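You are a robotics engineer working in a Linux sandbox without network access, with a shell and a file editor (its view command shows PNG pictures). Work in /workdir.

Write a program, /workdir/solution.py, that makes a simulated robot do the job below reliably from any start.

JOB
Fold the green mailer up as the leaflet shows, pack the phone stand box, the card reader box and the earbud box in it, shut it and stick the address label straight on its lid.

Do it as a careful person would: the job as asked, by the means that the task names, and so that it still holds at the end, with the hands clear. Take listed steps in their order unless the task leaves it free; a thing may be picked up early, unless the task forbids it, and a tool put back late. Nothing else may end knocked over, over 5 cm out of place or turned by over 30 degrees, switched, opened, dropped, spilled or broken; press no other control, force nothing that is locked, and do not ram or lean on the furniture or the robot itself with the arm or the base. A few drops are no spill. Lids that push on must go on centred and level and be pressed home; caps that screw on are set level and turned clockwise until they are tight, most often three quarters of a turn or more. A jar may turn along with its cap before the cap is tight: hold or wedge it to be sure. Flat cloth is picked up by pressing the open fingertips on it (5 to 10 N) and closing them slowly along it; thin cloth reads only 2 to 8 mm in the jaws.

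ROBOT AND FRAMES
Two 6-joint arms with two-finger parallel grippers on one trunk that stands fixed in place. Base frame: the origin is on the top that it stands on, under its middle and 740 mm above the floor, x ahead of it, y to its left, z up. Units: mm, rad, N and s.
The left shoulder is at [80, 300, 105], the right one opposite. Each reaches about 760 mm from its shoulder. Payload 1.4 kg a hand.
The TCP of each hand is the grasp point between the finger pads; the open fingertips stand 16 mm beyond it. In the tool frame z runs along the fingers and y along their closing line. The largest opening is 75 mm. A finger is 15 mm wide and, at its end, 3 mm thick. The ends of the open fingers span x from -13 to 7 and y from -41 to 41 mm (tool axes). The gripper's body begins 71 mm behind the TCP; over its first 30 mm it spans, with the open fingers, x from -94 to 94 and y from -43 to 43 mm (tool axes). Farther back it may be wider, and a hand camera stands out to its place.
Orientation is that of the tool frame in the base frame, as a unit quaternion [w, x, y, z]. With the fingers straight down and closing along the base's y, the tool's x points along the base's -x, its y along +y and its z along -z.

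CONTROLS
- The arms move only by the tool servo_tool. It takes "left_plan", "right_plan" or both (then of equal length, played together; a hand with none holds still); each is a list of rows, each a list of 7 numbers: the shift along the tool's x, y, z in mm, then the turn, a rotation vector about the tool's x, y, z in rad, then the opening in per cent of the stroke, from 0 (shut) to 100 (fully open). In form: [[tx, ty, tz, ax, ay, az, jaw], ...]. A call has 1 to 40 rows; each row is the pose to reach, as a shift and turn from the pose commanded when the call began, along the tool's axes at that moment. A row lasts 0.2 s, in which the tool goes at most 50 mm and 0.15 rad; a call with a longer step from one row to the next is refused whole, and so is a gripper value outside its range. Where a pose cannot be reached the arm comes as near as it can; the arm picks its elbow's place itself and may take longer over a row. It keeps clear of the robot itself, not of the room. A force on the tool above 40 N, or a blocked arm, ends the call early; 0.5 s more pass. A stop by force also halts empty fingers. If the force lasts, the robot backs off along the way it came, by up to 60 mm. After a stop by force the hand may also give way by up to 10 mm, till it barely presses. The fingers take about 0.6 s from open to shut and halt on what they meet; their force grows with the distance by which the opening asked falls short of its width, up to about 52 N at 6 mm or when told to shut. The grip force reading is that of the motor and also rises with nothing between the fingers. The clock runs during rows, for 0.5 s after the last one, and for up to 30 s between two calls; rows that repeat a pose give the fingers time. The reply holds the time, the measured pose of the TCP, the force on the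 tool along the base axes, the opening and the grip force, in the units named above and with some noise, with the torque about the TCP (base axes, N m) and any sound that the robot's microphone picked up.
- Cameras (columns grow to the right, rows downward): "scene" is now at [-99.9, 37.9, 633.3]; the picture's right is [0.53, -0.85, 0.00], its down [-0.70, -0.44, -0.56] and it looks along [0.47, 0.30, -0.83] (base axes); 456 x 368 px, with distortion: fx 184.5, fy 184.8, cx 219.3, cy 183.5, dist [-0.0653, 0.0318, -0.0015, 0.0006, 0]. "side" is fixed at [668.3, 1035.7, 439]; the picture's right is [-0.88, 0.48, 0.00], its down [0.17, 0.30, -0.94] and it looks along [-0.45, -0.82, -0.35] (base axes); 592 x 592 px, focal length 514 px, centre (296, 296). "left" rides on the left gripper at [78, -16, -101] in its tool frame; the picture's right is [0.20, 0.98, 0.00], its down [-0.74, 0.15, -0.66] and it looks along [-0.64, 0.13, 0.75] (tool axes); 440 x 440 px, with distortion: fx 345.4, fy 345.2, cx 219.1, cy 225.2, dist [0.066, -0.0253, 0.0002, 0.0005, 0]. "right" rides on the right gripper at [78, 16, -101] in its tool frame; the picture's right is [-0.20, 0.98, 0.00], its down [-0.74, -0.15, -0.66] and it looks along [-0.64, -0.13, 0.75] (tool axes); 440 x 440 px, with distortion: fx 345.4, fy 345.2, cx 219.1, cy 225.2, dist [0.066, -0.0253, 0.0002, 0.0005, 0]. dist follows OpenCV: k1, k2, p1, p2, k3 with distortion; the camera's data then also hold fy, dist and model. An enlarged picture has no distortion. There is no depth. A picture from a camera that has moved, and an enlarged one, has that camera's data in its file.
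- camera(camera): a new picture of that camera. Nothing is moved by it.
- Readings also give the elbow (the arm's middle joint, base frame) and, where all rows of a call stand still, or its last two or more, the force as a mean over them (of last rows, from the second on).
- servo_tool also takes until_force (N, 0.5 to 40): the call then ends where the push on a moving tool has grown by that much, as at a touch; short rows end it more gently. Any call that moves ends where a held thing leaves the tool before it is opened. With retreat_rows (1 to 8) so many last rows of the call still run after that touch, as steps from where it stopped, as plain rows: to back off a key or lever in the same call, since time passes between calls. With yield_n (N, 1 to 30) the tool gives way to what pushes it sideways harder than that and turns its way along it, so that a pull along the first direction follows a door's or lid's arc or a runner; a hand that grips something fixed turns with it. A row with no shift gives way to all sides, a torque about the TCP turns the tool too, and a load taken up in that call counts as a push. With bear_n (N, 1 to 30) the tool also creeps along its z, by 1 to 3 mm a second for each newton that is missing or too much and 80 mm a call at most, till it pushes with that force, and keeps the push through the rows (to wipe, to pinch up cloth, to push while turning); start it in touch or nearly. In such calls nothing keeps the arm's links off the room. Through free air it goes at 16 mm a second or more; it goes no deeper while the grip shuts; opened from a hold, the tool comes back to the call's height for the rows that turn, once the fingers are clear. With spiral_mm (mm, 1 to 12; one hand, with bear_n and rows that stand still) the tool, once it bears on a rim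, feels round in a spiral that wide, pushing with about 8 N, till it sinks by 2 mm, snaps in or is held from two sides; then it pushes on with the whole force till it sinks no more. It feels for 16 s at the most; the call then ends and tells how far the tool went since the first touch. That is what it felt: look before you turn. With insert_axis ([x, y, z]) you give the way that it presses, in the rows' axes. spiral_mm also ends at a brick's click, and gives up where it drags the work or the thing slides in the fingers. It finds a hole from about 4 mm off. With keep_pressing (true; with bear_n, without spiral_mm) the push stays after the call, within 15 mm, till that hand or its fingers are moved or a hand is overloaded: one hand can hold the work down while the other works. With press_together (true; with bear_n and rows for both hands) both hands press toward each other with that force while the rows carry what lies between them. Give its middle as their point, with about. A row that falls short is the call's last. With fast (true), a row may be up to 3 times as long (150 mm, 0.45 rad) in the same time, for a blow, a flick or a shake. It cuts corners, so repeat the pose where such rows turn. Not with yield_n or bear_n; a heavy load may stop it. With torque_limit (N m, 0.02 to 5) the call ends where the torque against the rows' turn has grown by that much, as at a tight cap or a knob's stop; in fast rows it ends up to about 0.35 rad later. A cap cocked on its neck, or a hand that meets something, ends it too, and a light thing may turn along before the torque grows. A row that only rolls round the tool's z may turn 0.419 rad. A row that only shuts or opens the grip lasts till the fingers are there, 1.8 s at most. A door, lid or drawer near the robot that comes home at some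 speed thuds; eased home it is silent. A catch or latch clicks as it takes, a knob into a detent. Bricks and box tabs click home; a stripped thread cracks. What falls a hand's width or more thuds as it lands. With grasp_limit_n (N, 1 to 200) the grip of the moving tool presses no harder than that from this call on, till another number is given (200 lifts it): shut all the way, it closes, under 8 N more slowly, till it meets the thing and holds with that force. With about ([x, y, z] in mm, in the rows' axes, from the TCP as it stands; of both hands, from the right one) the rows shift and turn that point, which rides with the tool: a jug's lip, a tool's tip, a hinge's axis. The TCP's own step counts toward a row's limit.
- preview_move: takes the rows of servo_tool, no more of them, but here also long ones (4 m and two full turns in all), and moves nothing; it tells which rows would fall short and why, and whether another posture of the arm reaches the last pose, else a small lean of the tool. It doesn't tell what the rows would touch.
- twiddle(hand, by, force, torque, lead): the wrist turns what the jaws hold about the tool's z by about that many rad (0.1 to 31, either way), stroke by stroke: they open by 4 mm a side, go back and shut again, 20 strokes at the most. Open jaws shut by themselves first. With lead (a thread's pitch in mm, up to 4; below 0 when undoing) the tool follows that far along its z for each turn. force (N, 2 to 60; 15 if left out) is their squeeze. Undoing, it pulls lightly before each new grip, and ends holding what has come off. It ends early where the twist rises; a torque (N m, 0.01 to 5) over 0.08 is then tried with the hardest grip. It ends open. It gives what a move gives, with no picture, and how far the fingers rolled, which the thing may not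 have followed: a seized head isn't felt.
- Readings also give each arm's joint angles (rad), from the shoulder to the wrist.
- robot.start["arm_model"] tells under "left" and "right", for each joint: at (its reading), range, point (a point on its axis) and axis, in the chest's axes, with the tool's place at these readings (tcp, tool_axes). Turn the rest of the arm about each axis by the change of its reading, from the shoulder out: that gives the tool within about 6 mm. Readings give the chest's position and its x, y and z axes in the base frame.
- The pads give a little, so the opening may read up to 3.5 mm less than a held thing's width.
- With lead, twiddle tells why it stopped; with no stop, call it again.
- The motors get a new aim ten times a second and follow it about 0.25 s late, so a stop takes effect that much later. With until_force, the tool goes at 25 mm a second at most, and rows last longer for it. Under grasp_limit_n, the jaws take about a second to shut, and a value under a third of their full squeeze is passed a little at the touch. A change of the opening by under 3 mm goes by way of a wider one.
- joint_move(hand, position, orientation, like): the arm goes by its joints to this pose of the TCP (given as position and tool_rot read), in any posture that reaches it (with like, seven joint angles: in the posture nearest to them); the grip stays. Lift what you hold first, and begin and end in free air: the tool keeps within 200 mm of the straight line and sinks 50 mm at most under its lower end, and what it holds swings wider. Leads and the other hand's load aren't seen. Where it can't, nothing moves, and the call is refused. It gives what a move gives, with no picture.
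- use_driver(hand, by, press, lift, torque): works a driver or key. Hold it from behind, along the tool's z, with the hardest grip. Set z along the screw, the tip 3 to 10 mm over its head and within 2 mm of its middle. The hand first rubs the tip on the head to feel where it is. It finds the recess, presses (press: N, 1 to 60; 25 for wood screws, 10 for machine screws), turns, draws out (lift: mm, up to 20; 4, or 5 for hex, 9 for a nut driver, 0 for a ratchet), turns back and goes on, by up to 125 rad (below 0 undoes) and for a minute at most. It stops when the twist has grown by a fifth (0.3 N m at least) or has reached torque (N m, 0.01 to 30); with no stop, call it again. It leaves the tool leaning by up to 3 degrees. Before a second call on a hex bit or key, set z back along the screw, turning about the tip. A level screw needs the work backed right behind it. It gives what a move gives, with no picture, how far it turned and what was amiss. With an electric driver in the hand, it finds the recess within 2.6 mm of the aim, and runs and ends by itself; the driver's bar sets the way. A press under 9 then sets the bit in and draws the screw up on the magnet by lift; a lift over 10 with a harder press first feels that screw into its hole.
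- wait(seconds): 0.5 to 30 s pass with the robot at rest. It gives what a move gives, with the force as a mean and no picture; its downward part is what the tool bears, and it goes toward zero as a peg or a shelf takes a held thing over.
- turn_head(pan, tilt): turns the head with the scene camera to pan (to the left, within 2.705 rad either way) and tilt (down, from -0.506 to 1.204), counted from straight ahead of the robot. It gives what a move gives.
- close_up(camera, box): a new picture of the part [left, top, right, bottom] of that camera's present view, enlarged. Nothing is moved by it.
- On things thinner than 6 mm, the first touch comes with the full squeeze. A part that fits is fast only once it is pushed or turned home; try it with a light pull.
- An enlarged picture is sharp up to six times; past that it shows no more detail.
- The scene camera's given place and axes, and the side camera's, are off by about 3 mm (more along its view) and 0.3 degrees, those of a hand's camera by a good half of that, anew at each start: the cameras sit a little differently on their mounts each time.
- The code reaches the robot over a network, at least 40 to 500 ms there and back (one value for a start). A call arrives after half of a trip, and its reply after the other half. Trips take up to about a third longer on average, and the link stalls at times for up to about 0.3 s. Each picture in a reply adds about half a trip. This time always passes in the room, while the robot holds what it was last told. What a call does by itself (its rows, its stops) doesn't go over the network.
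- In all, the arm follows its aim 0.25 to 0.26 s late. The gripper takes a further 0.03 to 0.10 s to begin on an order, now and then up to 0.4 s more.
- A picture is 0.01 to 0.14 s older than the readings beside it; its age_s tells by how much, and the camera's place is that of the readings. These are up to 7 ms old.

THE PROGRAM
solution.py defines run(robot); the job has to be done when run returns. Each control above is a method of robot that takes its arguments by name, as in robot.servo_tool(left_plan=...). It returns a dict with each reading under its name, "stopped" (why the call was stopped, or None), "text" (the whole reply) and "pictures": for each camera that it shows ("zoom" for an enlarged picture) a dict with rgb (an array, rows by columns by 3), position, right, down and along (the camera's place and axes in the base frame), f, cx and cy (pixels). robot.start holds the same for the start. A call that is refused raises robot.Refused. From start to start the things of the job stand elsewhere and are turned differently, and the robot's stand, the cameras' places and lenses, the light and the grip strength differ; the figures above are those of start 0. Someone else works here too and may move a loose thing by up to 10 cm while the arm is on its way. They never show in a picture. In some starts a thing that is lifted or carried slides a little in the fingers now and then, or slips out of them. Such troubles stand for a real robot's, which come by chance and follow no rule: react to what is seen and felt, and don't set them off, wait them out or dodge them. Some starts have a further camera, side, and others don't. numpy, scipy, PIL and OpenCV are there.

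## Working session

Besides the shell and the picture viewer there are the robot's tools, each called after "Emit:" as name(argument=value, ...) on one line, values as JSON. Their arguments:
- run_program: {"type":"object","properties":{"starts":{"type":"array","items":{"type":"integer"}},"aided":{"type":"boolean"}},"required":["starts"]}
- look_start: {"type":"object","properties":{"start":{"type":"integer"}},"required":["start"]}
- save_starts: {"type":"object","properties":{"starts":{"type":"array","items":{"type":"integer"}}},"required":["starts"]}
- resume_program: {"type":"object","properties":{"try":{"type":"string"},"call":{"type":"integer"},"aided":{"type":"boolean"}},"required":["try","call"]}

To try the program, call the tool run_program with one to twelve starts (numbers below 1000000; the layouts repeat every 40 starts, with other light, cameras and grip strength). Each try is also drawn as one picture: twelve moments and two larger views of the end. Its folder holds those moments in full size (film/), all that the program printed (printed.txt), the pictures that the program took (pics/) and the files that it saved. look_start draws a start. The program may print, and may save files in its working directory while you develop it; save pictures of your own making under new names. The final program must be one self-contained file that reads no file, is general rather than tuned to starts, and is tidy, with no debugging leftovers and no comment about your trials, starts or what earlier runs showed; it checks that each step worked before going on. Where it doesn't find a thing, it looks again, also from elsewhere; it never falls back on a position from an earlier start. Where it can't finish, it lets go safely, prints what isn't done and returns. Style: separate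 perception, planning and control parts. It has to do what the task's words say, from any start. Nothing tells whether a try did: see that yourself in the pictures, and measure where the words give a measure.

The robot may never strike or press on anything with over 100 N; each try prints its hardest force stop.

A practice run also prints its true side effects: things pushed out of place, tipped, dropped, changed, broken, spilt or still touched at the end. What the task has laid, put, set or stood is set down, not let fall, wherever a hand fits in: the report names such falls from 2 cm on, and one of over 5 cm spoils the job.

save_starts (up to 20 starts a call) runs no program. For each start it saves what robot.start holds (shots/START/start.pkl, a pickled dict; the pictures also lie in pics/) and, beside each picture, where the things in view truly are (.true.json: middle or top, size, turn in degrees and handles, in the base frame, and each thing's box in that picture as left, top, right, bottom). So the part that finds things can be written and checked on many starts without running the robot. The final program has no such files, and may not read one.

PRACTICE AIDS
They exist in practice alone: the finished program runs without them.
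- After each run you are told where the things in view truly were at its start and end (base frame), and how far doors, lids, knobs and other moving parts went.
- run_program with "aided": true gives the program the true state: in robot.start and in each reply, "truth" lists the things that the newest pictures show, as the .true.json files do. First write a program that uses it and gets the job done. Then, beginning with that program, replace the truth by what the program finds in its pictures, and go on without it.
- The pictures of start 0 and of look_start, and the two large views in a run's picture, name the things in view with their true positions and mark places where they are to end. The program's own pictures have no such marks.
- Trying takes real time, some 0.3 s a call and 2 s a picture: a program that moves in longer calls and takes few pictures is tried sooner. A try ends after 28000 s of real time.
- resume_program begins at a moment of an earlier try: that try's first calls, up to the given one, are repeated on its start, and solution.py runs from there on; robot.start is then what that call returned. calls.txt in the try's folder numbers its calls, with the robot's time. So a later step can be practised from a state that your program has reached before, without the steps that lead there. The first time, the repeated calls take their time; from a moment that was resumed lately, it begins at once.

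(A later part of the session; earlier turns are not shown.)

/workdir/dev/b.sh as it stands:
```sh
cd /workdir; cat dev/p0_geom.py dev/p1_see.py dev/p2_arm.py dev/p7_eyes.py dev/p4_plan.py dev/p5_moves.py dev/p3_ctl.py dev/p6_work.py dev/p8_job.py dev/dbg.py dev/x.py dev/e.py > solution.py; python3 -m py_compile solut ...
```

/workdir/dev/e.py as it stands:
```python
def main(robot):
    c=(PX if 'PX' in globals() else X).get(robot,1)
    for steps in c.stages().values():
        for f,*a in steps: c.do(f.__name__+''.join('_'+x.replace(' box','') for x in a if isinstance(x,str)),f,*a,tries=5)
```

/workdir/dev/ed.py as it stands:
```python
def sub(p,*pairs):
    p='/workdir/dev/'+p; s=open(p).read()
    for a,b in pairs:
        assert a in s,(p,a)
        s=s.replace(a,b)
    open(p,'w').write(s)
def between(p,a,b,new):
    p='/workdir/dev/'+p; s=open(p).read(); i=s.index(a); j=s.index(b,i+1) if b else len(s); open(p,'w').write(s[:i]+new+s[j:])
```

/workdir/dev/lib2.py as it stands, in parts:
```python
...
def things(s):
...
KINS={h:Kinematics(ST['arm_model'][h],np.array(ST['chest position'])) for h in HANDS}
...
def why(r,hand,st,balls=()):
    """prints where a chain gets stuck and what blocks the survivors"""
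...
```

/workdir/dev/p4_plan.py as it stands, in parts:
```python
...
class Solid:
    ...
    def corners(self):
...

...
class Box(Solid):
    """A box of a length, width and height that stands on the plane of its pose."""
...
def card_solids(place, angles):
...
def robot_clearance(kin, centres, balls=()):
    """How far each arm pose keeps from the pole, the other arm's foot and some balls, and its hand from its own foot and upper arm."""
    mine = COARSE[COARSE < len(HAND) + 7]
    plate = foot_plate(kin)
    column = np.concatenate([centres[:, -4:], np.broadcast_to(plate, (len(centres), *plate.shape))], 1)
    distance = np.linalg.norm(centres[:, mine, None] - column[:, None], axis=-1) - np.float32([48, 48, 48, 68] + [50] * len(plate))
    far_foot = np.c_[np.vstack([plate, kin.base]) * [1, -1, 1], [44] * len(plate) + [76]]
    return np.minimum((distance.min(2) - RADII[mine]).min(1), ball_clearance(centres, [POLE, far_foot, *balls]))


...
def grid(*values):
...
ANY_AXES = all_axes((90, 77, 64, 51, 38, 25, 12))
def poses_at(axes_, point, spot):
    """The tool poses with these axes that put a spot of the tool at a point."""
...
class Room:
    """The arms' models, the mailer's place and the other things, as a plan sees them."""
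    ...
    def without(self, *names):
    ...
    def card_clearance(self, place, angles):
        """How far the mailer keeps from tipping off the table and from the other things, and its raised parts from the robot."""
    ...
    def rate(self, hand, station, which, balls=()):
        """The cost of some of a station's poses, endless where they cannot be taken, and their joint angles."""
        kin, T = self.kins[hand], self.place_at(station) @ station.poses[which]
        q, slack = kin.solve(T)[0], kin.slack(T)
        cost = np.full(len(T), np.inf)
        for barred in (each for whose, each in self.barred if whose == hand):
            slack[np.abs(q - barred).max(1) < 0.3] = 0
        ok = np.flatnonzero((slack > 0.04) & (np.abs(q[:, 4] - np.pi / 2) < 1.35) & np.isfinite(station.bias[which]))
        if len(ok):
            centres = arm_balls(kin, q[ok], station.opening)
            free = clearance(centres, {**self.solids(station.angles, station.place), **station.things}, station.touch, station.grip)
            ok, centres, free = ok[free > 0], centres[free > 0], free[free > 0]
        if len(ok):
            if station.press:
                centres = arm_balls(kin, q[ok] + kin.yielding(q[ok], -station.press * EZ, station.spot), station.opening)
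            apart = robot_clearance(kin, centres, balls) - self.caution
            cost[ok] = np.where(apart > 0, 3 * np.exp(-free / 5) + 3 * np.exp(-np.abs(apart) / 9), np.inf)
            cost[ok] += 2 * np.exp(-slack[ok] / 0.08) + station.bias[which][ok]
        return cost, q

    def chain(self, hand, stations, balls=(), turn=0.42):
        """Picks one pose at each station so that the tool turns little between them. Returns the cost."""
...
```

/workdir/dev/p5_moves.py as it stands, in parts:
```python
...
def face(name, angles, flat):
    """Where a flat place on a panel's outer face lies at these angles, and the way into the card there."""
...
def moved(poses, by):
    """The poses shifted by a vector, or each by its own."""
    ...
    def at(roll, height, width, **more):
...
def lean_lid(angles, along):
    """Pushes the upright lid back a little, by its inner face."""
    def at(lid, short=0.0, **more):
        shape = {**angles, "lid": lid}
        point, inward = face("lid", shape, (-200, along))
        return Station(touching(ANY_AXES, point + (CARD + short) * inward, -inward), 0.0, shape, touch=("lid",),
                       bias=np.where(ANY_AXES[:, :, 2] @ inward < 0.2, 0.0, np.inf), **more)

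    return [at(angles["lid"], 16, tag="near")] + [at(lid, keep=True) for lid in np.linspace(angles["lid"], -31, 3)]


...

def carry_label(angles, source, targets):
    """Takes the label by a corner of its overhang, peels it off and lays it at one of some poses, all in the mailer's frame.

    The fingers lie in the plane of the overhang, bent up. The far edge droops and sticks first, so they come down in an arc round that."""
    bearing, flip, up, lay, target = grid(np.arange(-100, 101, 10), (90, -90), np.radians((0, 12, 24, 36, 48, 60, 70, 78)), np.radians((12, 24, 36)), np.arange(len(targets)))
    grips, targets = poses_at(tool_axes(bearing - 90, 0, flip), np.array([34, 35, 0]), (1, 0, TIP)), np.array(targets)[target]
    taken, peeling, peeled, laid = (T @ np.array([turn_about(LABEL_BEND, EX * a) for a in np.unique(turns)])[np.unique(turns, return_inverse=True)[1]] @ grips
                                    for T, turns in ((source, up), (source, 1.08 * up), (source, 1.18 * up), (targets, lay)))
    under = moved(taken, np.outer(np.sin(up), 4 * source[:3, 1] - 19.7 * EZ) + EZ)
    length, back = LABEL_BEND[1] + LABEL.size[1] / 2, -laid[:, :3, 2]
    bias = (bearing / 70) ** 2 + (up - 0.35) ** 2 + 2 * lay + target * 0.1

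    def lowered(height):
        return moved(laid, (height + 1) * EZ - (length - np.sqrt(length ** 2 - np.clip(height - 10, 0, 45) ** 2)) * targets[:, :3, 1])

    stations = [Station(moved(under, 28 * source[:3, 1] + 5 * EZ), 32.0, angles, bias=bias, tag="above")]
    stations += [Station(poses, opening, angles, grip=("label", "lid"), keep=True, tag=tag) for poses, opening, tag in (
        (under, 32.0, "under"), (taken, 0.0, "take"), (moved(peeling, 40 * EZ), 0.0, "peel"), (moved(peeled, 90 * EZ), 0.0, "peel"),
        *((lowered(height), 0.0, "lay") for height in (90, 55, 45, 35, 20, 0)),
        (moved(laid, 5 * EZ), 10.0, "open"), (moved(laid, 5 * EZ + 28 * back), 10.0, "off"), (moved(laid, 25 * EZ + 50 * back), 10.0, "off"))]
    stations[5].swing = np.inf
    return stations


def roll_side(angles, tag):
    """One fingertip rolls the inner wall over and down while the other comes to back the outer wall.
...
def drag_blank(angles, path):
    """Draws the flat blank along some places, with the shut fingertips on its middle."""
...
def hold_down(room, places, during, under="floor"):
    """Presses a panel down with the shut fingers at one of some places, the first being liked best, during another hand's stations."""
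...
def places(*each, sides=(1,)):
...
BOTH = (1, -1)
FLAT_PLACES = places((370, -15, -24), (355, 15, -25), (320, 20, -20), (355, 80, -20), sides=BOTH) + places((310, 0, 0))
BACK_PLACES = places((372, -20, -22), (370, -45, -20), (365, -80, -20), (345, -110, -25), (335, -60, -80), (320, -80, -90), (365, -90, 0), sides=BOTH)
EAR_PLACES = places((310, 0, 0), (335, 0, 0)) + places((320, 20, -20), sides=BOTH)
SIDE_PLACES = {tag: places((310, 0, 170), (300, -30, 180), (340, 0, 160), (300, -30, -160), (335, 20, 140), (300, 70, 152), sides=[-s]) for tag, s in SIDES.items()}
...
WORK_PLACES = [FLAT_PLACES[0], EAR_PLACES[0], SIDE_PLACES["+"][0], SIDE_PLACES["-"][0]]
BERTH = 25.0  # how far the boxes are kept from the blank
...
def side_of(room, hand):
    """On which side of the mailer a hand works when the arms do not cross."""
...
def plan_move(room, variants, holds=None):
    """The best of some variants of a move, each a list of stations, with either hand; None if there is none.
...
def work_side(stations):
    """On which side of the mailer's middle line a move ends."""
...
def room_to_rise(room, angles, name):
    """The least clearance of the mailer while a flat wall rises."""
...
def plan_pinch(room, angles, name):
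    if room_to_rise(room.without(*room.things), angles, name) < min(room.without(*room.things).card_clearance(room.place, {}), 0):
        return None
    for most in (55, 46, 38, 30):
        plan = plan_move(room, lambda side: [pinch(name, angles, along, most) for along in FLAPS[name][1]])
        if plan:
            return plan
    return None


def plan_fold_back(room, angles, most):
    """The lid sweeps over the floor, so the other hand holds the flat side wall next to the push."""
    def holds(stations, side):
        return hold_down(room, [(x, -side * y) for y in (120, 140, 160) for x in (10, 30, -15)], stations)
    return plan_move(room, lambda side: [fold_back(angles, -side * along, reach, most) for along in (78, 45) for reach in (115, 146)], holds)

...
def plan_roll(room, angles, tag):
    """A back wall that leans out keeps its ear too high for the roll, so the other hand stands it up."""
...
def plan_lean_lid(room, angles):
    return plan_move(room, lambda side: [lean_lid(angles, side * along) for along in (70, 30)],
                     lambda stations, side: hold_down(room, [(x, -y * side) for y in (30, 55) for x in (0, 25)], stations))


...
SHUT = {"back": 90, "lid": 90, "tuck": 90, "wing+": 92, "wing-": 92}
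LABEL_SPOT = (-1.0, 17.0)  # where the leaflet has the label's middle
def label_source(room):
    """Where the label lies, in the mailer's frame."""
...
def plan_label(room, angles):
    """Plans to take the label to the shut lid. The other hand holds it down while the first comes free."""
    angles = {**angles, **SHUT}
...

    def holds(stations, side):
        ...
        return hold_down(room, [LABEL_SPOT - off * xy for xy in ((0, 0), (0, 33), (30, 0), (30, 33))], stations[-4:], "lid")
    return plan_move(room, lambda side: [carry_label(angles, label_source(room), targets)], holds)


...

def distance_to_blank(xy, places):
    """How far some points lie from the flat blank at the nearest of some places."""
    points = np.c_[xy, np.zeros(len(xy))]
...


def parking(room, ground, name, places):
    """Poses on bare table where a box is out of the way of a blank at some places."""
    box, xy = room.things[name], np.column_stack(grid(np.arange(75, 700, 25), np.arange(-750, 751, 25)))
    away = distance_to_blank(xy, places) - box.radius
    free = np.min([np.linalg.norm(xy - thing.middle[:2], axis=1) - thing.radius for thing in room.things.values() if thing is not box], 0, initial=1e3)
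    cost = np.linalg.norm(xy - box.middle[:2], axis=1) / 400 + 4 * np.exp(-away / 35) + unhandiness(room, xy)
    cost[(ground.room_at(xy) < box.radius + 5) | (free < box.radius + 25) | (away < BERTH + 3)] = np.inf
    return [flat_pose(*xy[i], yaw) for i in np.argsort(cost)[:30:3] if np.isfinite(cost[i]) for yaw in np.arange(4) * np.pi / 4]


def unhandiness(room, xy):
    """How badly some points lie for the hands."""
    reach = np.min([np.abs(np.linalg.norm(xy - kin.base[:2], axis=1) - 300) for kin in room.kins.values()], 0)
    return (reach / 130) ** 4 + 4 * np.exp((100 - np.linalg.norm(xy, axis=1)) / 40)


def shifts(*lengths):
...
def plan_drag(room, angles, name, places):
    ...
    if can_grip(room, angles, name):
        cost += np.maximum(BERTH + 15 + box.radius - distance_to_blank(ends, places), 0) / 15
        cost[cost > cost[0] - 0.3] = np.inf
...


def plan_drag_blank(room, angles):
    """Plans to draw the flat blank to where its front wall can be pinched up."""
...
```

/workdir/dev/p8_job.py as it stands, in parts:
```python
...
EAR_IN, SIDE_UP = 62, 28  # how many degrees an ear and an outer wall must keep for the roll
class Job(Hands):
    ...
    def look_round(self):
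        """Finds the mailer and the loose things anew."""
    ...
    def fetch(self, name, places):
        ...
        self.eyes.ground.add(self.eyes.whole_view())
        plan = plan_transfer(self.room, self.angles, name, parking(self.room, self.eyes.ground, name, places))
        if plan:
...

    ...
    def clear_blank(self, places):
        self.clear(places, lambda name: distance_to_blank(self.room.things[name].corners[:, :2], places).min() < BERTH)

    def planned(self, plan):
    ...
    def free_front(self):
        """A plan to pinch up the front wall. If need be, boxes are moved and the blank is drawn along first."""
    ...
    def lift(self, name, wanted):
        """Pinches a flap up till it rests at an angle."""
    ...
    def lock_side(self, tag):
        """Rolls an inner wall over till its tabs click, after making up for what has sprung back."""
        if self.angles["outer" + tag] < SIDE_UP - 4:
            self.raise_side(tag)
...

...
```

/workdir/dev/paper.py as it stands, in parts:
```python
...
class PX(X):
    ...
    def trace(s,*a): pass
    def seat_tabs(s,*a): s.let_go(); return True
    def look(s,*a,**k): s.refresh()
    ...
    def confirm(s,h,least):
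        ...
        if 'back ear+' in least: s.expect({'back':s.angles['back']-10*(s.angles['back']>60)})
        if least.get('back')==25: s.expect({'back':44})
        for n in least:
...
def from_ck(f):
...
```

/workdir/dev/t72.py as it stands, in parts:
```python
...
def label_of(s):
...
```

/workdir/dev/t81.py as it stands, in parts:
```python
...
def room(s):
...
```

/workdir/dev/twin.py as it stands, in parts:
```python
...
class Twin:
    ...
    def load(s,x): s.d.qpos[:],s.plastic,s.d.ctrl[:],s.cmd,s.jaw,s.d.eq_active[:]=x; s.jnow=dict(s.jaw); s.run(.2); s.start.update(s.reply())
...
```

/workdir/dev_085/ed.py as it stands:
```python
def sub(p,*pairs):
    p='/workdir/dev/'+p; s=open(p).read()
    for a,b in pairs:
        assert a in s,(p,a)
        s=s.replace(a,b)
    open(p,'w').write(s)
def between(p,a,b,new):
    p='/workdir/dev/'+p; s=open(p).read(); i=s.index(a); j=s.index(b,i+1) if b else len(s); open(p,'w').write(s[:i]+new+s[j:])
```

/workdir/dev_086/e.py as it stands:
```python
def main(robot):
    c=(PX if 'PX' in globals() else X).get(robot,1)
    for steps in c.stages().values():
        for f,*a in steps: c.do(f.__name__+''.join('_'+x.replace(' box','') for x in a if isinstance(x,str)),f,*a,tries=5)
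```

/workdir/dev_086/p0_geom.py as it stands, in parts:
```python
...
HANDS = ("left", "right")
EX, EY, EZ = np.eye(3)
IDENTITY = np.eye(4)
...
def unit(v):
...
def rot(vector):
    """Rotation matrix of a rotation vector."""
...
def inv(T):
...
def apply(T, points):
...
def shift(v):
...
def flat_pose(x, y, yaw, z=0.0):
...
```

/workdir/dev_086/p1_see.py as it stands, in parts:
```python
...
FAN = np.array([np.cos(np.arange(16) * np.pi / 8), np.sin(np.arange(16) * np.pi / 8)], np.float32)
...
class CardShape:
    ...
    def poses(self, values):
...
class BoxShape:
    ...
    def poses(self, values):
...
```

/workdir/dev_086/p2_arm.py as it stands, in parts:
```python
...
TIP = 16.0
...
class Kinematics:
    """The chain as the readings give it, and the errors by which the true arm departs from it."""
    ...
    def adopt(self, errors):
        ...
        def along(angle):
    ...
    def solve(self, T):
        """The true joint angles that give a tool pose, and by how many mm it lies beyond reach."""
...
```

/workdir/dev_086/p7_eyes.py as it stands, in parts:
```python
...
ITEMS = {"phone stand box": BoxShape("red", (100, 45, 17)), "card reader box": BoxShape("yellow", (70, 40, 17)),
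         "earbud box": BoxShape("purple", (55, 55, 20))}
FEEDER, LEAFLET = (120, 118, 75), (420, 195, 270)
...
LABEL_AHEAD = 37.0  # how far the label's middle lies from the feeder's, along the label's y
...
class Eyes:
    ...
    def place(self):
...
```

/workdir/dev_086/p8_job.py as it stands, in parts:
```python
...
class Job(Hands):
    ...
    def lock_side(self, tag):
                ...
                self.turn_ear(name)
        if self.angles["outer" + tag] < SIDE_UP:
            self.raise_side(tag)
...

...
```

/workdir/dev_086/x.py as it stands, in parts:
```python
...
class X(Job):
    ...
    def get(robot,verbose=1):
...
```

View /workdir/m.png

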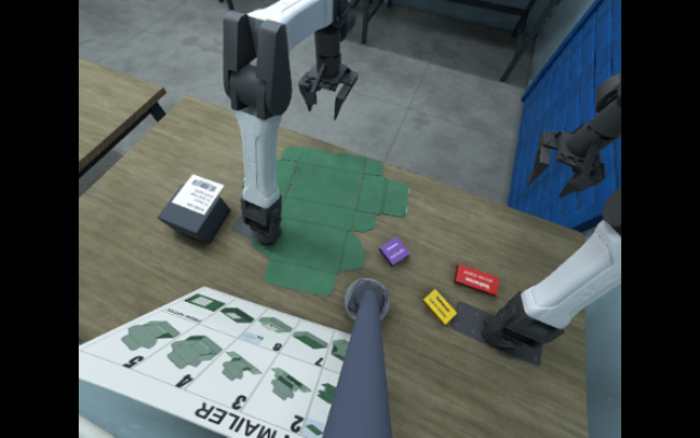

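```bash
cd /workdir/dev; grep -n "extents" p1_see.py | head -3; cat > e1.py <<'E'
from ed import *
sub('p4_plan.py',
('''    far_foot = np.c_[np.vstack([plate, kin.base]) * [1, -1, 1], [44] * len(plate) + [76]]''','''    far_foot = [(kin.base[0], y - kin.base[1], z, r) for y, z, r in ((-65, 42, 46), (0, 105, 74), (65, 42, 46))]'''))
sub('p5_moves.py',
('''def parking(room, ground, name, places):''','''def parking(room, angles, ground, name, places):'''),
('distance_to_blank(xy, places) - box','distance_to_blank(xy, places, angles) - box'),
('distance_to_blank(ends, places)','distance_to_blank(ends, places, angles)'),
('''    cost = np.linalg.norm(xy - box.middle[:2], axis=1) / 400 + 4''','''    way = np.linalg.norm(xy - box.middle[:2], axis=1)
    cost = way / 400 + 4'''),
('(away < BERTH + 3)]','(away < BERTH + 3) | (way < 30)]'),
('''    reach = np.min([np.abs(np.linalg.norm(xy - kin.base[:2], axis=1) - 300) for kin in room.kins.values()], 0)
    return (reach / 130) ** 4''','''    reach = np.array([np.linalg.norm(xy - kin.base[:2], axis=1) - 310 for kin in room.kins.values()])
    return np.maximum(reach / 120, -reach / 100).min(0) ** 4'''),
('''    bearing, flip, up, lay, target = grid(np.arange(-100, 101, 10), (90, -90), np.radians((0, 12, 24, 36, 48, 60, 70, 78)), np.radians((12, 24, 36)), np.arange(len(targets)))
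''','''    bearing, flip, up, lay, target, swing = grid(np.arange(-100, 101, 10), (90, -90), np.radians((0, 12, 24, 36, 48, 60, 70, 78)),
                                                 np.radians((12, 24, 36)), np.arange(len(targets)), (0, 1))
'''),
('''def carry_label(angles, source, targets):''','''def carry_label(angles, source, targets, shoulder):'''),
('''so they come down in an arc round that."""''','''so they come down in an arc round that.
    A wrist at the end of its range has to swing the fingers away from its shoulder as it rises."""'''),
('''+ 2 * lay + target * 0.1
''','''+ 2 * lay + target * 0.1 + 4 * swing

    def raised(poses, height):
        swung = rot(unit(np.cross(source[:3, 3] - shoulder, EZ)) * height / 270) @ poses[:, :3, :3]
        return moved(np.where(swing[:, None, None], poses_at(swung, poses[:, :3] @ [1, 0, TIP, 1], (1, 0, TIP)), poses), height * EZ)
'''),
('moved(peeling, 40 * EZ)','raised(peeling, 40)'),('moved(peeled, 90 * EZ)','raised(peeled, 90)'),
('''[carry_label(angles, label_source(room), targets)]''','''[carry_label(angles, label_source(room), targets, shoulders[side])]'''),
('''
    def holds(stations, side):
        off = np.sign''','''    shoulders = {side_of(room, hand): apply(inv(room.place), room.kins[hand].base) for hand in HANDS}

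    def holds(stations, side):
        off = np.sign'''),
)
between('p5_moves.py','def distance_to_blank','def parking','''def distance_to_blank(xy, places, angles):
    """How far some points lie from the table that the mailer covers at the nearest of some places."""
    points = np.c_[xy, np.zeros(len(xy))]
    covers = [(solid.corners[:, :2] @ FAN).max(0) for solid in card_solids(IDENTITY, angles).values()]
    return np.min([((apply(inv(place), points)[:, :2] @ FAN) - extents).max(1) for place in places for extents in covers], 0)


''')
sub('p8_job.py',('parking(self.room, self.eyes','parking(self.room, self.angles, self.eyes'),('corners[:, :2], places).min()','corners[:, :2], places, self.angles).min()'))
E
python3 e1.py; TO=100 sh pp.sh 41 70 40 42 49 63 67 71 78 44
```

```text
141:    extents = {name: (panel.outline @ FAN).max(0).astype(np.float32) for name, panel in PANELS.items()}
155:            near = (xy @ FAN <= self.extents[name]).all(1)
185:            out = ((M[:2, 3] + depth[:, None] * way[:, :2]) @ FAN - self.extents[name]).max(1)
== 41
lfront(309,280,0) fff>settle_in(370,-15,-24) linner- linner+ sfront lback sback fe- >be-(335,0,-0) fe+ be+ raise- >lock-(335,20,140) raise+ >lock+(340,0,-160) >wing+(280,95,-150) wing- pack_phon >pack_card(280,0,140) pack_earb >crease_tu(290,-90,-150) 
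  shut_lid: no way to do it was found

  shut_lid: no way to do it was found

  shut_lid: no way to do it was found

  FAIL shut_lid failed

== 70
lfront(260,229,12) ff>settle_in(370,-15,-24) linner- linner+ sfront lback sback fe- be- >fe+(335,0,-0) be+ raise- >lock-(335,20,140) raise+ >lock+(300,30,180) wing+ wing- fpack_phon(300,30,180) pack_card pack_earb crease_tu >shut_lid(320,20,-20) stick_lab sclear 
== 40
lfront(305,334,-17) fff>settle_in(370,-15,-24) linner- linner+ sfront lback sback fe- be- >fe+(335,0,-0) be+ raise- >lock-(335,20,140) raise+ >lock+(300,30,180) wing+ wing- >pack_phon(280,0,-140) f>pack_card(280,0,140) pack_earb >crease_tu(290,-90,-150) >>shut_lid(290,-110,0) stick_lab sclear 
== 42
lfront(261,277,-15) fff>settle_in(370,-15,-24) linner- linner+ sfront lback sback fe- be- >fe+(335,0,-0) be+ raise- >lock-(335,20,140) raise+ >lock+(300,30,180) wing+ wing- >pack_phon(280,0,-140) >pack_card(280,0,140) pack_earb >crease_tu(290,-90,-150) >>shut_lid(290,-110,0) stick_lab sclear 
== 49
lfront(296,206,-13) fff>settle_in(370,-15,-24) linner- linner+ sfront lback sback fe- be- >fe+(335,0,-0) be+ raise- >lock-(335,20,140) raise+ >lock+(300,30,180) wing+ wing- >pack_phon(280,0,-140) f>pack_card(280,0,140) pack_earb >crease_tu(290,-90,-150) >>shut_lid(290,-110,0) stick_lab sclear 
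== 63
lfront(258,95,-4) fff>settle_in(370,-15,-24) linner- linner+ sfront lback sback fe- be- >fe+(320,20,-20) be+ raise- >lock-(300,-30,-160) raise+ lock+ >wing+(290,-90,-180) wing- >pack_phon(280,0,140) f>pack_card(280,0,-140) pack_earb >crease_tu(290,-90,-150) >>shut_lid(290,-110,0) stick_lab sclear 
== 67
lfront(268,214,-20) fff>settle_in(370,-15,-24) linner- linner+ sfront lback sback fe- be- >fe+(335,0,-0) be+ raise- >lock-(335,20,140) raise+ >lock+(300,30,180) wing+ wing- pack_phon >pack_card(280,0,-140) pack_earb >crease_tu(290,-90,-150) >>shut_lid(290,-110,0) stick_lab sclear 
== 71
lfront(271,183,5) fff>settle_in(370,-15,-24) linner- linner+ sfront lback sback fe- be- >fe+(320,20,-20) be+ raise- >lock-(300,-30,-160) raise+ lock+ >wing+(290,-90,-180) wing- >pack_phon(280,0,140) f>pack_card(280,0,-140) pack_earb >crease_tu(290,-90,-150) >>shut_lid(290,-110,0) stick_lab sclear 
== 78
lfront(316,-244,-32) settle_in >linner-(427,-280,-39) linner+ sfront lback sback >fe-(320,20,-20) be- fe+ be+ raise- >>lock-(340,0,160) raise+ >lock+(411,13,-167) wing+ wing- >pack_phon(300,-90,50) pack_card pack_earb >crease_tu(345,-80,30) shut_lid stick_lab sclear 
== 44
lfront(296,-255,21) settle_in linner- linner+ sfront >lback(234,-201,-164)[26s] >sback(305,-204,-147)[14s] fe- be- fe+ >
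  noway left [34. 23. 51. 34. 90.  0.] 25/233 [ 41.  21. 108.  32.  71.  66.] 4/155

  noway left [34. 23. 51. 34. 90.  0.] 25/113 [ 41.  21. 108.  32.  71.  66.] 4/89

  turn_ear: there is no free way for the hands
>be+(308,-232,-21)[15s] raise- >lock-(319,-204,-163) raise+ lock+ >wing+(290,-90,-180) wing- f>pack_phon(290,-50,100) pack_card pack_earb >crease_tu(345,-80,30) shut_lid stick_lab sclear 
```

```bash
cd /workdir/dev; python3 - <<'E'
from ed import *
sub('p5_moves.py',('''    if room_to_rise(room.without(*room.things), angles, name) < min(room.without(*room.things).card_clearance(room.place, {}), 0):''','''    if room_to_rise(room.without(*room.things), angles, name) < -0.5:'''))
E
cat > /tmp/a.py <<'E'
from paper import *
np.set_printoptions(suppress=True,precision=0,linewidth=200)
c=from_ck('/tmp/pp/start41_crease_tuck.pkl'); r=c.room; h='left'; k=r.kins[h]
st=carry_label({**c.angles,**SHUT},label_source(r),[flat_pose(*LABEL_SPOT, yaw, 70) for yaw in (-np.pi / 2, np.pi / 2)],apply(inv(r.place),k.base)); why(r,h,st)
G=np.array(grid(np.arange(-100, 101, 10), (90, -90), (0, 12, 24, 36, 48, 60, 70, 78),(12, 24, 36), (0,1), (0, 1))).T
for i in r.trail[-1][0]:
    if G[i,3]==12 and G[i,4]==0: print(G[i],*[np.degrees(k.solve(r.place@s.poses[i])[0]-k.errors[:6])[2:] for s in st[2:5]])
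print(np.degrees(k.errors[:6]))
E
sh /tmp/py /tmp/a.py
```

```text
  stuck left 4 / 14 peel n 12 reach 0 []
[ 10 -90  70  12   0   1] [121.  79. 110.   4.] [116.  85. 108.   2.] [106.  90. 105.  -3.]
[ 10 -90  78  12   0   1] [120.  79. 103.  -4.] [114.  84. 100.  -8.] [104.  90.  94. -15.]
[ 0.  0. -0. -1. -0.  2.]
```

```bash
cd /workdir/dev; python3 - <<'E'
from ed import *
sub('p5_moves.py',('def raised(poses, height):','def raised(poses, height, turn):'),('* height / 270)','* turn)'),('raised(peeling, 40)','raised(peeling, 40, 0.19)'),('raised(peeled, 90)','raised(peeled, 90, 0.5)'))
E
sed -n 1,14p t72.py | cut -c1-250; python3 -c "
import json,glob
T=json.load(open(sorted(glob.glob('/workdir/shots/1/pics/*scene*.true.json'))[0])); T=T if isinstance(T,list) else list(T.values())[0]
print([(t['name'][:14],t.get('centre'),t.get('yaw')) for t in T if 'mailer ' not in t['name']][:9])"
```

```text
from lib2 import *
def label_of(s):
    T=things(s); l=T['address label']; y=np.radians(l['yaw']+180)
    return flat_pose(*l['centre'][:2],y)
if __name__=='__main__':
  for s in range(40):
    T=things(s)
    if 'address label' not in T: print(s,'none'); continue
    L=label_of(s); r=Room(KINS,np.eye(4),{'feeder':Box(L@shift(-LABEL_AHEAD*EY),FEEDER),'label':Box(L@shift(73*EZ),(100,92,4))})
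    r.solids=lambda a,p=None,r=r:r.things
    o=[]
    for h in HANDS:
        st=carry_label({},L@shift(75*EZ),[np.eye(4)])[:5]; c=r.chain(h,st)
        if np.isfinite(c):Traceback (most recent call last):
  File "<string>", line 4, in <module>
    print([(t['name'][:14],t.get('centre'),t.get('yaw')) for t in T if 'mailer ' not in t['name']][:9])
                                                                  ^
TypeError: 'float' object is not iterable
```

```bash
cd /workdir/dev; cat > t73.py <<'E'
from lib2 import *
from t72 import label_of
rng=np.random.default_rng(0)
G=np.array(grid(np.arange(-100, 101, 10), (90, -90), (0, 12, 24, 36, 48, 60, 70, 78),(12, 24, 36), (0,), (0, 1))).T
out=[]
for s in range(40):
    T=things(s)
    if 'address label' not in T: continue
    L=label_of(s); o=[]
    for k in range(5):
      K={h:copy.copy(KINS[h]) for h in HANDS}
      for h in HANDS: K[h].adopt(rng.normal(0,1,len(Kinematics.SPREAD))*Kinematics.SPREAD)
      r=Room(K,np.eye(4),{'feeder':Box(L@shift(-LABEL_AHEAD*EY),FEEDER),'label':Box(L@shift(73*EZ),(100,92,4))})
      r.solids=lambda a,p=None,r=r:r.things; best=(np.inf,'--')
      for h in HANDS:
        st=carry_label({},L@shift(75*EZ),[np.eye(4)],K[h].base)[:5]; c=r.chain(h,st)
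        if c<best[0]: i=np.abs(st[4].poses-st[4].pose).sum((1,2)).argmin(); best=(c,'%d%s'%(G[i,2],'s'*G[i,5]))
      o.append(best[1])
    out.append('%d:%s'%(s,','.join(o)))
print('  '.join(out))
E
sh /tmp/py t73.py
```

```text
0:36,24,36,36,36  1:--,--,70s,78s,70s  2:70,70,48,60,60  3:48,48,48,48,48  4:36,36,36,36,36  5:36,36,36,36,36  6:36,36,36,36,36  7:60,60,60,60,60  8:36,36,48,48,48  9:70s,70s,70s,70s,70s  10:70s,70s,60s,70s,60s  11:48,48,48,48,48  12:36,36,36,36,24  13:70,70,70,70,70  14:36,36,36,36,36  15:36,36,36,36,36  16:36,24,36,24,24  17:48,48,48,48,48  18:48,36,36,48,48  19:36,24,36,36,36  20:36,36,36,48,36  21:48,36,48,48,48  22:48,60,48,48,60  23:78,78,78,78,78  24:48,48,48,48,48  25:48,60,48,48,48  26:48,48,48,48,48  27:70,60,70,70,60  28:48,48,36,48,48  29:60,60,60,60,48  30:70s,70s,70s,70s,70s  31:60,70,70,70,60  32:60,48,48,48,48  33:48,48,48,48,48  34:48,36,48,48,36  35:60,48,60,60,60  36:36,36,36,36,36  37:70,70,48,70,48  38:24,24,24,24,24  39:36,36,36,36,36
```

```bash
cd /workdir/dev; V=1 LAST=turn_wing_wing- sh /tmp/py paper.py /workdir/runs/086_start41/ck_lock_side_-_1495.7.pkl; cat > /tmp/a.py <<'E'
from paper import *
np.set_printoptions(suppress=True,precision=0,linewidth=200)
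for s in (53,39):
    c=from_ck(sorted(glob.glob('/workdir/runs/*_start%d/ck_survey*'%s))[-1]); r=c.room; o=[]; b=r.without(*ITEMS)
    for way in shifts(40,70,100):
        P=shift(way)@r.place; rr=room_to_rise(b.at(P),c.angles,'front'); r2=b.without(*b.things); r2.fixtures={}; r3=room_to_rise(r2.at(P),c.angles,'front')
        if r3>8: o.append('%s rise%.0f/%.0f box%.0f %s%s'%(way[:2],r3,rr,r.card_clearance(P,{}),'P'*bool(plan_pinch(b.at(P),c.angles,'front')),'D'*bool(plan_move(b,lambda side:[drag_blank(c.angles,[r.place,P])]))))
    print(s,'; '.join(o))
E
sh /tmp/py /tmp/a.py
```

```text
lock_side: no way to do it was found
lock_side: no way to do it was found
lock_side: no way to do it was found
FAIL lock_side failed
53 [31. 26.] rise9/9 box0 PD; [20. 35.] rise11/11 box0 PD; [70.  0.] rise22/22 box0 PD; [66. 24.] rise25/25 box0 PD; [54. 45.] rise25/25 box0 PD; [35. 61.] rise25/25 box0 PD; [12. 69.] rise25/25 box0 PD; [-12.  69.] rise24/24 box0 PD; [ 66. -24.] rise9/9 box0 PD; [100.   0.] rise25/5 box0 PD; [94. 34.] rise25/25 box0 PD; [77. 64.] rise25/25 box0 PD; [50. 87.] rise25/25 box0 PD; [17. 98.] rise25/25 box0 PD; [-17.  98.] rise18/18 box0 PD; [ 77. -64.] rise9/0 box-0 PD; [ 94. -34.] rise25/0 box-0 PD
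39 [ 54. -45.] rise15/-0 box-0 PD; [ 66. -24.] rise12/-0 box-0 PD; [100.   0.] rise23/-0 box-0 PD; [ 50. -87.] rise18/-0 box-0 PD; [ 77. -64.] rise25/-0 box-0 PD; [ 94. -34.] rise25/-0 box-0 PD
```

```bash
cd /workdir/dev; cat > e1.py <<'E'
from ed import *
between('p5_moves.py','def plan_drag_blank',None,'''def plan_drag_blank(room, angles):
    """Plans to draw the flat blank a short way, to where its front wall can be pinched up. It may push a box along."""
    bare = room.without(*ITEMS)
    least = min(bare.card_clearance(room.place, {}) - 0.5, 4)
    for way in sorted(shifts(45, 60, 80, 110), key=lambda way: np.linalg.norm(way) + 0.3 * np.linalg.norm((shift(way) @ room.place - FLAT_PLACES[0])[:3, 3])):
        path = [shift(way * t) @ room.place for t in np.linspace(0, 1, 5)]
        if (room_to_rise(bare.at(path[-1]), angles, "front") > 10 and all(bare.card_clearance(place, {}) >= least for place in path)
                and plan_pinch(bare.at(path[-1]), angles, "front")):
            plan = plan_move(room, lambda side: [drag_blank(angles, path)])
            if plan:
                return plan
    return None
''')
between('p8_job.py','    def free_front','    def lift(self','''    def free_front(self):
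        """A plan to pinch up the front wall. If need be, the blank is drawn along and boxes are moved first."""
        if not plan_pinch(self.room.without(*ITEMS), self.angles, "front"):
            self.drag_blank(self.planned(plan_drag_blank(self.room, self.angles)))
            self.look_round()
        if not plan_pinch(self.room, self.angles, "front"):
            self.clear_blank([self.room.place, *WORK_PLACES])
        return plan_pinch(self.room, self.angles, "front")

''')
E
python3 e1.py; cat > /tmp/a.py <<'E'
from paper import *
f=lambda p:'-' if not p else '%s%.1f'%(p.hand[0],p.cost)
c=from_ck('/workdir/runs/086_start41/ck_lock_side_-_1495.7.pkl'); r=c.room.without(*ITEMS)
print([f(plan_lean_lid(r.at(P),c.angles)) for P in [r.place]+SIDE_PLACES['-']+EAR_PLACES])
for lid in (2,-9):
  for o,i in ((20,23),(27,23),(34,23),(42,23),(50,23),(42,10),(42,40),(42,55),(55,90)):
    A={**c.angles,'outer+':o,'inner+':i,'lid':lid}; print(lid,o,i,*[f(plan_roll(r.at(P),A,'+')) for P in [r.place]+SIDE_PLACES['+']])
for h in HANDS: why(r.at(SIDE_PLACES['+'][1]),h,roll_side({**c.angles,'back':90},'+')); why(r,h,lean_lid(c.angles,30))
E
sh /tmp/py /tmp/a.py
```

```text
['-', '-', '-', '-', '-', '-', '-', 'r1.1', 'r1.1', 'r0.8', 'l0.8']
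2 20 23 - - - - - - -
2 27 23 - - - - - - -
2 34 23 - - - r1.8 - r0.9 -
2 42 23 - - - r1.8 - r0.9 -
2 50 23 - - - r1.8 - r0.9 -
2 42 10 - - - r1.8 - r0.9 -
2 42 40 - - - r1.8 - r0.9 r1.1
2 42 55 - - - r1.6 - r0.7 -
2 55 90 - - - r1.6 - r0.6 -
-9 20 23 - - - - - - -
-9 27 23 - - - - - - -
-9 34 23 - r1.3 - r0.8 - r0.8 -
-9 42 23 - r1.3 - r0.8 - r0.8 -
-9 50 23 - r1.3 - r0.8 - r0.8 -
-9 42 10 - r1.4 - r0.8 - r0.8 -
-9 42 40 - r1.3 - r0.8 - r0.8 r0.8
-9 42 55 - r1.2 - r0.6 - r0.6 -
-9 55 90 - r1.1 - r0.6 - r0.5 -
  stuck left 0 / 13 near n 4 reach 0 []
  ok left 0.1 (173,12,-108)
  stuck right 0 / 13 near n 4 reach 0 []
  ok right 0.2 (-157,25,54)
```

```bash
cd /workdir/dev; cat > e1.py <<'E'
from ed import *
sub('p5_moves.py',
('''bias=np.where(ANY_AXES[:, :, 2] @ inward < 0.2, 0.0, np.inf), **more)''','''bias=np.where(ANY_AXES[:, :, 2] @ inward < 0.2, 1 + np.sign(along) * ANY_AXES[:, 1, 2], np.inf), **more)'''),
('''    """Pushes the upright lid back a little, by its inner face."""''','''    """Pushes the upright lid back a little by its inner face, coming from the side."""'''),
('for along in (70, 30)],','for along in (75, -75)],'),
('hold_down(room, [(x, -y * side) for y in (30, 55) for x in (0, 25)], stations))','hold_down(room, [(x, -y * work_side(stations)) for y in (30, 60) for x in (0, 25)], stations))'))
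sub('p8_job.py',('62, 28','62, 32'),('< SIDE_UP - 4:','< SIDE_UP:'))
E
python3 e1.py; V=1 LAST=turn_wing_wing- sh /tmp/py paper.py /workdir/runs/086_start41/ck_lock_side_-_1495.7.pkl; head -4 /tmp/a.py > /tmp/b.py; sh /tmp/py /tmp/b.py; sed -i "s/        if least.get('back')==25: s.expect({'back':44})/        if least.get('back')==25: s.expect({'back':40})/; s/    def seat_tabs(s,\*a): s.let_go(); return True/    def seat_tabs(s,*a): s.let_go(); s.expect({'back':89,'lid':s.angles['lid']+2}); return True/" paper.py; TO=150 sh pp.sh 53 5 37 66 6 18 21 24 25 29
```

```text
PLAN left 2.4 b-144 d12 -> b-144 d12 hold [ 25. -61.]b-65 d64
PLAN right 1.4 b0 d64 -> b-36 d38 hold [ -1. -20.]b-164 d64
   noway right [ 53.  35.  83.  39.  80. -19.] 13/15 [23. 23. 74. 34. 90.  0.] 25/105
    slid right [310.   0.] -170
PLAN right 1.3 b-150 d31 -> b180 d42 hold [ -0. -19.]b98 d64
DONE lock_side_+ [310.   0.] -170 cpu 5 sim 148
PLAN right 1.4 b-94 d25 -> b-94 d25 hold [ -0. -19.]b98 d64
DONE turn_wing_wing+ [310.   0.] -170 cpu 0 sim 205
PLAN left 1.4 b78 d25 -> b125 d25 hold [-1. 20.]b-164 d64
DONE turn_wing_wing- [310.   0.] -170 cpu 0 sim 265
['l2.4', 'l1.3', 'r1.7', 'l1.3', 'r1.4', 'l1.2', 'l1.2', 'r1.3', 'r1.3', 'r1.1', 'l1.1']
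== 53
lfront(293,459,148) settle_in linner- ff>linner+(308,350,-158) >sfront(403,339,-62) >lback(425,297,-29)[28s] >sback(434,333,-31) fe- >be-(260,352,-6) >fe+(318,319,-143) >be+(294,319,154) raise- 
  lock_side: no way to do it was found

  lock_side: no way to do it was found

  lock_side: no way to do it was found

  FAIL lock_side failed

== 5
lfront(287,472,114) settle_in f>linner-(261,379,26) linner+ sfront >lback(425,297,-29)[17s] >sback(468,275,-38) >fe-(373,207,-43) >be-(442,255,-36) >fe+(260,259,1) be+ raise- >lock-(327,170,-168)[13s] raise+ >lock+(323,194,-149) >wing+(296,159,175) >wing-(320,194,-163) f>pack_phon(266,171,-152) f>pack_card(286,170,179) pack_earb crease_tu >>shut_lid(345,80,-30) stick_lab sclear 
== 37
lfront(293,371,98) settle_in linner- >linner+(280,297,12) sfront >lback(425,297,-29)[16s] >sback(424,269,-47) fe- >be-(419,247,-30) >fe+(291,273,-4) be+ raise- >lock-(321,218,166)[13s] raise+ >lock+(319,225,-177) >wing+(311,181,125) >wing-(335,219,-12) fpack_phon(335,219,-12) pack_card pack_earb crease_tu shut_lid stick_lab sclear 
== 66
lfront(185,97,-67) settle_in >linner-(326,249,-24) linner+ sfront 
  lift_back: no way to do it was found

  lift_back: no way to do it was found
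>lback(369,113,2)[52s] >
  noway right [34.  6. 52. 63. 90.  0.] 25/169 [ 91.  19. 149. -63. 124. -63.] 6/7
sback[20s] >fe-(236,222,-7) be- fe+ be+ raise- >lock-(328,197,154) raise+ >lock+(321,177,-166) wing+ >wing-(290,90,-180) >pack_phon(290,50,-100) pack_card >pack_earb(300,206,-107) >crease_tu(290,110,0) shut_lid stick_lab sclear 
== 6
lfront(269,-226,6) settle_in linner- linner+ sfront >lback(372,-113,1)[32s] sback >fe-(335,0,0) be- fe+ >be+(349,-12,-49) raise- >lock-(331,-156,-161) raise+ lock+ >wing+(290,-90,-180) wing- f>pack_phon(290,-50,100) pack_card pack_earb >crease_tu(290,-110,-0) shut_lid stick_lab sclear 
== 18
lfront(270,169,13) fff>settle_in(370,-15,-24) linner- linner+ sfront lback 
  noway left [ 11. -11.  74.  34.  90.   0.] 25/233 [101.   9. 168. -61. 150. -67.] 25/2

  noway left [ 11. -11.  74.  34.  90.   0.] 25/233 [101.   9. 168. -61. 150. -67.] 25/2

  stand_back: there is no free way for the hands
sback fe- be- >fe+(335,0,-0) be+ raise- >lock-(335,20,140) raise+ >lock+(300,30,160) wing+ wing- >pack_phon(280,0,-140) pack_card >pack_earb(280,0,140) crease_tu >shut_lid(320,-20,20) stick_lab sclear 
== 21
lfront(239,190,-25) fff>settle_in(370,-15,-24) linner- linner+ sfront lback 
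  noway left [ 11. -11.  74.  34.  90.  -0.] 25/233 [101.   9. 168. -61. 151. -67.] 25/2

  noway left [ 11. -11.  74.  34.  90.  -0.] 25/233 [101.   9. 168. -61. 151. -67.] 25/2

  stand_back: there is no free way for the hands
sback fe- be- >fe+(335,0,-0) be+ raise- >lock-(335,20,140) raise+ >lock+(300,30,180) wing+ wing- pack_phon >pack_card(280,0,-140) pack_earb >crease_tu(290,-90,-150) >>shut_lid(290,-110,0) stick_lab sclear 
== 24
lfront(239,166,14) ffff>settle_in(370,-15,-24) linner- linner+ sfront lback sback fe- be- >fe+(335,0,-0) be+ raise- >lock-(335,20,140) raise+ >lock+(300,30,160) wing+ >wing-(290,90,180) fpack_phon(290,90,180) >pack_card(280,0,-140) pack_earb >crease_tu(290,-90,-150) >>shut_lid(290,-110,0) stick_lab sclear 
== 25
lfront(312,293,-35) fff>settle_in(370,-15,-24) linner- linner+ sfront lback 
  noway left [ 23. -11.  75.  34.  90.   0.] 25/233 [ 98.   8. 168. -63. 147. -69.] 25/2

  noway left [ 23. -11.  75.  34.  90.   0.] 25/233 [ 98.   8. 168. -63. 147. -69.] 25/2

  stand_back: there is no free way for the hands
sback fe- be- >fe+(335,0,-0) be+ raise- >lock-(335,20,140) raise+ >lock+(310,0,-170) wing+ wing- pack_phon >pack_card(280,0,140) >pack_earb(280,0,-140) crease_tu >shut_lid(320,20,-20) stick_lab sclear 
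== 29
lfront(405,252,4) fff>>settle_in(370,-15,-24) linner- linner+ sfront lback 
  noway left [ 11. -11.  74.  34.  90.  -0.] 25/233 [103.   7. 167. -58. 152. -65.] 25/2

  noway left [ 11. -11.  74.  34.  90.  -0.] 25/233 [103.   7. 167. -58. 152. -65.] 25/2

  stand_back: there is no free way for the hands
sback fe- be- >fe+(320,20,-20) be+ raise- >lock-(300,-30,-160) raise+ lock+ wing+ wing- >pack_phon(280,0,140) >pack_card(280,0,-140) >pack_earb(280,0,140) >crease_tu(290,-90,-150) >>shut_lid(290,-110,0) stick_lab sclear 
```

```bash
cd /workdir/dev; cat > e1.py <<'E'
from ed import *
sub('p4_plan.py',('''robot_clearance(kin, centres, balls) - self.caution
''','''robot_clearance(kin, centres, balls) - self.caution - 7 * (station.tag in ("above", "near"))
'''))
sub('p5_moves.py',('places((370, -15, -24), (355, 15, -25),','places((370, -38, -23), (368, 0, -25), (355, 15, -25),'),
('places((372, -20, -22), (370, -45, -20),','places((370, -48, -20),'))
E
python3 e1.py; TO=150 sh pp.sh 18 21 25 29 40 41 42 49 63 67 70 71 | sed 's/linner- linner+ sfront lback sback/../; s/stick_lab sclear/END/; s/pack_phon.*crease_tu/../'
```

```text
== 18
lfront(270,169,13) fff>settle_in(370,-38,-23) linner- linner+ sfront lback 
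  noway left [ 23. -11.  74.  34.  90.   0.] 25/233 [ 95.   8. 166. -68. 132. -60.] 18/9

  noway left [ 23. -11.  74.  34.  90.   0.] 25/219 [ 95.   8. 166. -68. 132. -60.] 18/9

  stand_back: there is no free way for the hands
>sback(370,-48,-20) fe- be- >fe+(335,0,-0) be+ raise- >lock-(335,20,140) raise+ >lock+(300,30,160) wing+ wing- >.. >shut_lid(320,-20,20) END 
== 21
lfront(239,190,-25) fff>settle_in(370,-38,-23) linner- linner+ sfront lback 
  noway left [ 34. -11.  74.  34.  90.  -0.] 25/233 [ 95.   8. 167. -68. 132. -60.] 18/9
sback fe- be- >fe+(335,0,-0) be+ raise- >lock-(335,20,140) raise+ >lock+(300,30,180) wing+ wing- f>..(325,80,130) >shut_lid(290,110,-0) END 
== 25
lfront(312,293,-35) fff>settle_in(370,-38,-23) linner- linner+ sfront lback 
  noway left [ 34. -11.  75.  34.  90.   0.] 25/231 [ 92.   7. 167. -68. 129. -61.] 18/9

  noway left [ 34. -11.  75.  34.  90.   0.] 25/178 [ 92.   7. 167. -68. 129. -61.] 18/9

  stand_back: there is no free way for the hands
>sback(370,-48,-20) fe- be- >fe+(335,0,-0) be+ raise- >lock-(335,20,140) raise+ >lock+(310,0,-170) wing+ wing- .. >shut_lid(320,20,-20) END 
== 29
lfront(405,252,4) fff>>settle_in(370,-38,-23) .. fe- be- >fe+(320,20,-20) be+ raise- >lock-(300,-30,-160) raise+ lock+ wing+ wing- >..(290,-90,-150) >>shut_lid(290,-110,0) END 
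== 40
lfront(305,334,-17) fff>settle_in(370,-38,-23) .. fe- be- >fe+(335,0,-0) be+ raise- >lock-(335,20,140) raise+ >lock+(310,0,-170) wing+ wing- ..(290,-90,-150) >>shut_lid(290,-110,0) END 
== 41
lfront(309,280,0) fff>settle_in(370,-38,-23) .. fe- >be-(335,0,-0) fe+ be+ raise- >lock-(335,20,140) raise+ >lock+(310,0,-170) wing+ wing- ..(290,-90,-150) >>shut_lid(320,20,-20) END 
== 42
lfront(241,243,-15) fff>settle_in(370,-38,-23) linner- linner+ sfront lback 
  noway left [ 23. -11.  75.  34.  90.  -0.] 25/233 [ 96.   7. 167. -67. 133. -60.] 18/9

  noway left [ 23. -11.  75.  34.  90.  -0.] 25/233 [ 96.   7. 167. -67. 133. -60.] 18/9

  stand_back: there is no free way for the hands
>
  noway left [ 23. -11.  75.  34.  90.  -0.] 25/233 [ 87.  15. 172. -84. 114. -84.] 12/11

  noway left [ 23. -11.  75.  34.  90.  -0.] 25/219 [ 87.  15. 172. -84. 114. -84.] 12/11

  stand_back: there is no free way for the hands
>
  noway left [ 23. -11.  75.  34.  90.  -0.] 25/233 [ 88.  11. 164. -72. 114. -66.] 6/22

  noway left [ 23. -11.  75.  34.  90.  -0.] 25/233 [ 88.  11. 164. -72. 114. -66.] 6/22

  stand_back: there is no free way for the hands

  FAIL stand_back failed

== 49
lfront(296,206,-13) fff>settle_in(370,-38,-23) linner- linner+ sfront lback 
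  noway left [ 23. -11.  74.  34.  90.  -0.] 25/233 [ 95.   7. 167. -68. 132. -60.] 18/9
sback fe- be- >fe+(335,0,-0) be+ raise- >lock-(335,20,140) raise+ >lock+(310,0,-170) wing+ wing- ..(290,-90,-150) >>shut_lid(290,-110,0) END 
== 63
lfront(258,95,-4) fff>settle_in(370,-38,-23) linner- linner+ sfront lback 
  noway left [ 23. -11.  74.  34.  90.  -0.] 25/234 [ 97.   7. 166. -66. 134. -59.] 18/9
sback fe- be- >fe+(320,20,-20) be+ raise- >lock-(300,-30,-160) raise+ lock+ >wing+(290,-90,-180) wing- >..(290,-90,-150) >>shut_lid(290,-110,0) END 
== 67
lfront(268,214,-20) fff>settle_in(370,-38,-23) linner- linner+ sfront lback 
  noway left [ 23. -11.  74.  34.  90.  -0.] 25/232 [ 94.   8. 168. -69. 131. -61.] 18/9

  noway left [ 23. -11.  74.  34.  90.  -0.] 25/223 [ 94.   8. 168. -69. 131. -61.] 18/9

  stand_back: there is no free way for the hands
>
  noway left [ 23. -11.  74.  34.  90.  -0.] 25/232 [ 86.  16. 172. -84. 112. -85.] 12/11

  noway left [ 23. -11.  74.  34.  90.  -0.] 25/223 [ 86.  16. 172. -84. 112. -85.] 12/11

  stand_back: there is no free way for the hands
>
  noway left [ 23. -11.  74.  34.  90.  -0.] 25/232 [ 87.  12. 164. -73. 113. -67.] 6/22

  noway left [ 23. -11.  74.  34.  90.  -0.] 25/232 [ 87.  12. 164. -73. 113. -67.] 6/22

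  stand_back: there is no free way for the hands

  FAIL stand_back failed

== 70
lfront(260,229,12) ff>settle_in(370,-38,-23) .. fe- be- >fe+(335,0,-0) be+ raise- >lock-(335,20,140) raise+ >lock+(300,30,160) wing+ >wing-(290,90,180) f.. >shut_lid(345,80,-30) END 
== 71
lfront(240,208,5) fff>settle_in(370,-38,-23) linner- linner+ sfront lback 
  noway left [ 34. -11.  74.  34.  90.  -0.] 25/233 [ 97.   6. 166. -66. 133. -60.] 18/9
sback fe- be- >fe+(320,20,-20) be+ raise- >lock-(300,-30,-160) raise+ lock+ wing+ wing- >..(290,-90,-150) >>shut_lid(290,-110,0) END 
```

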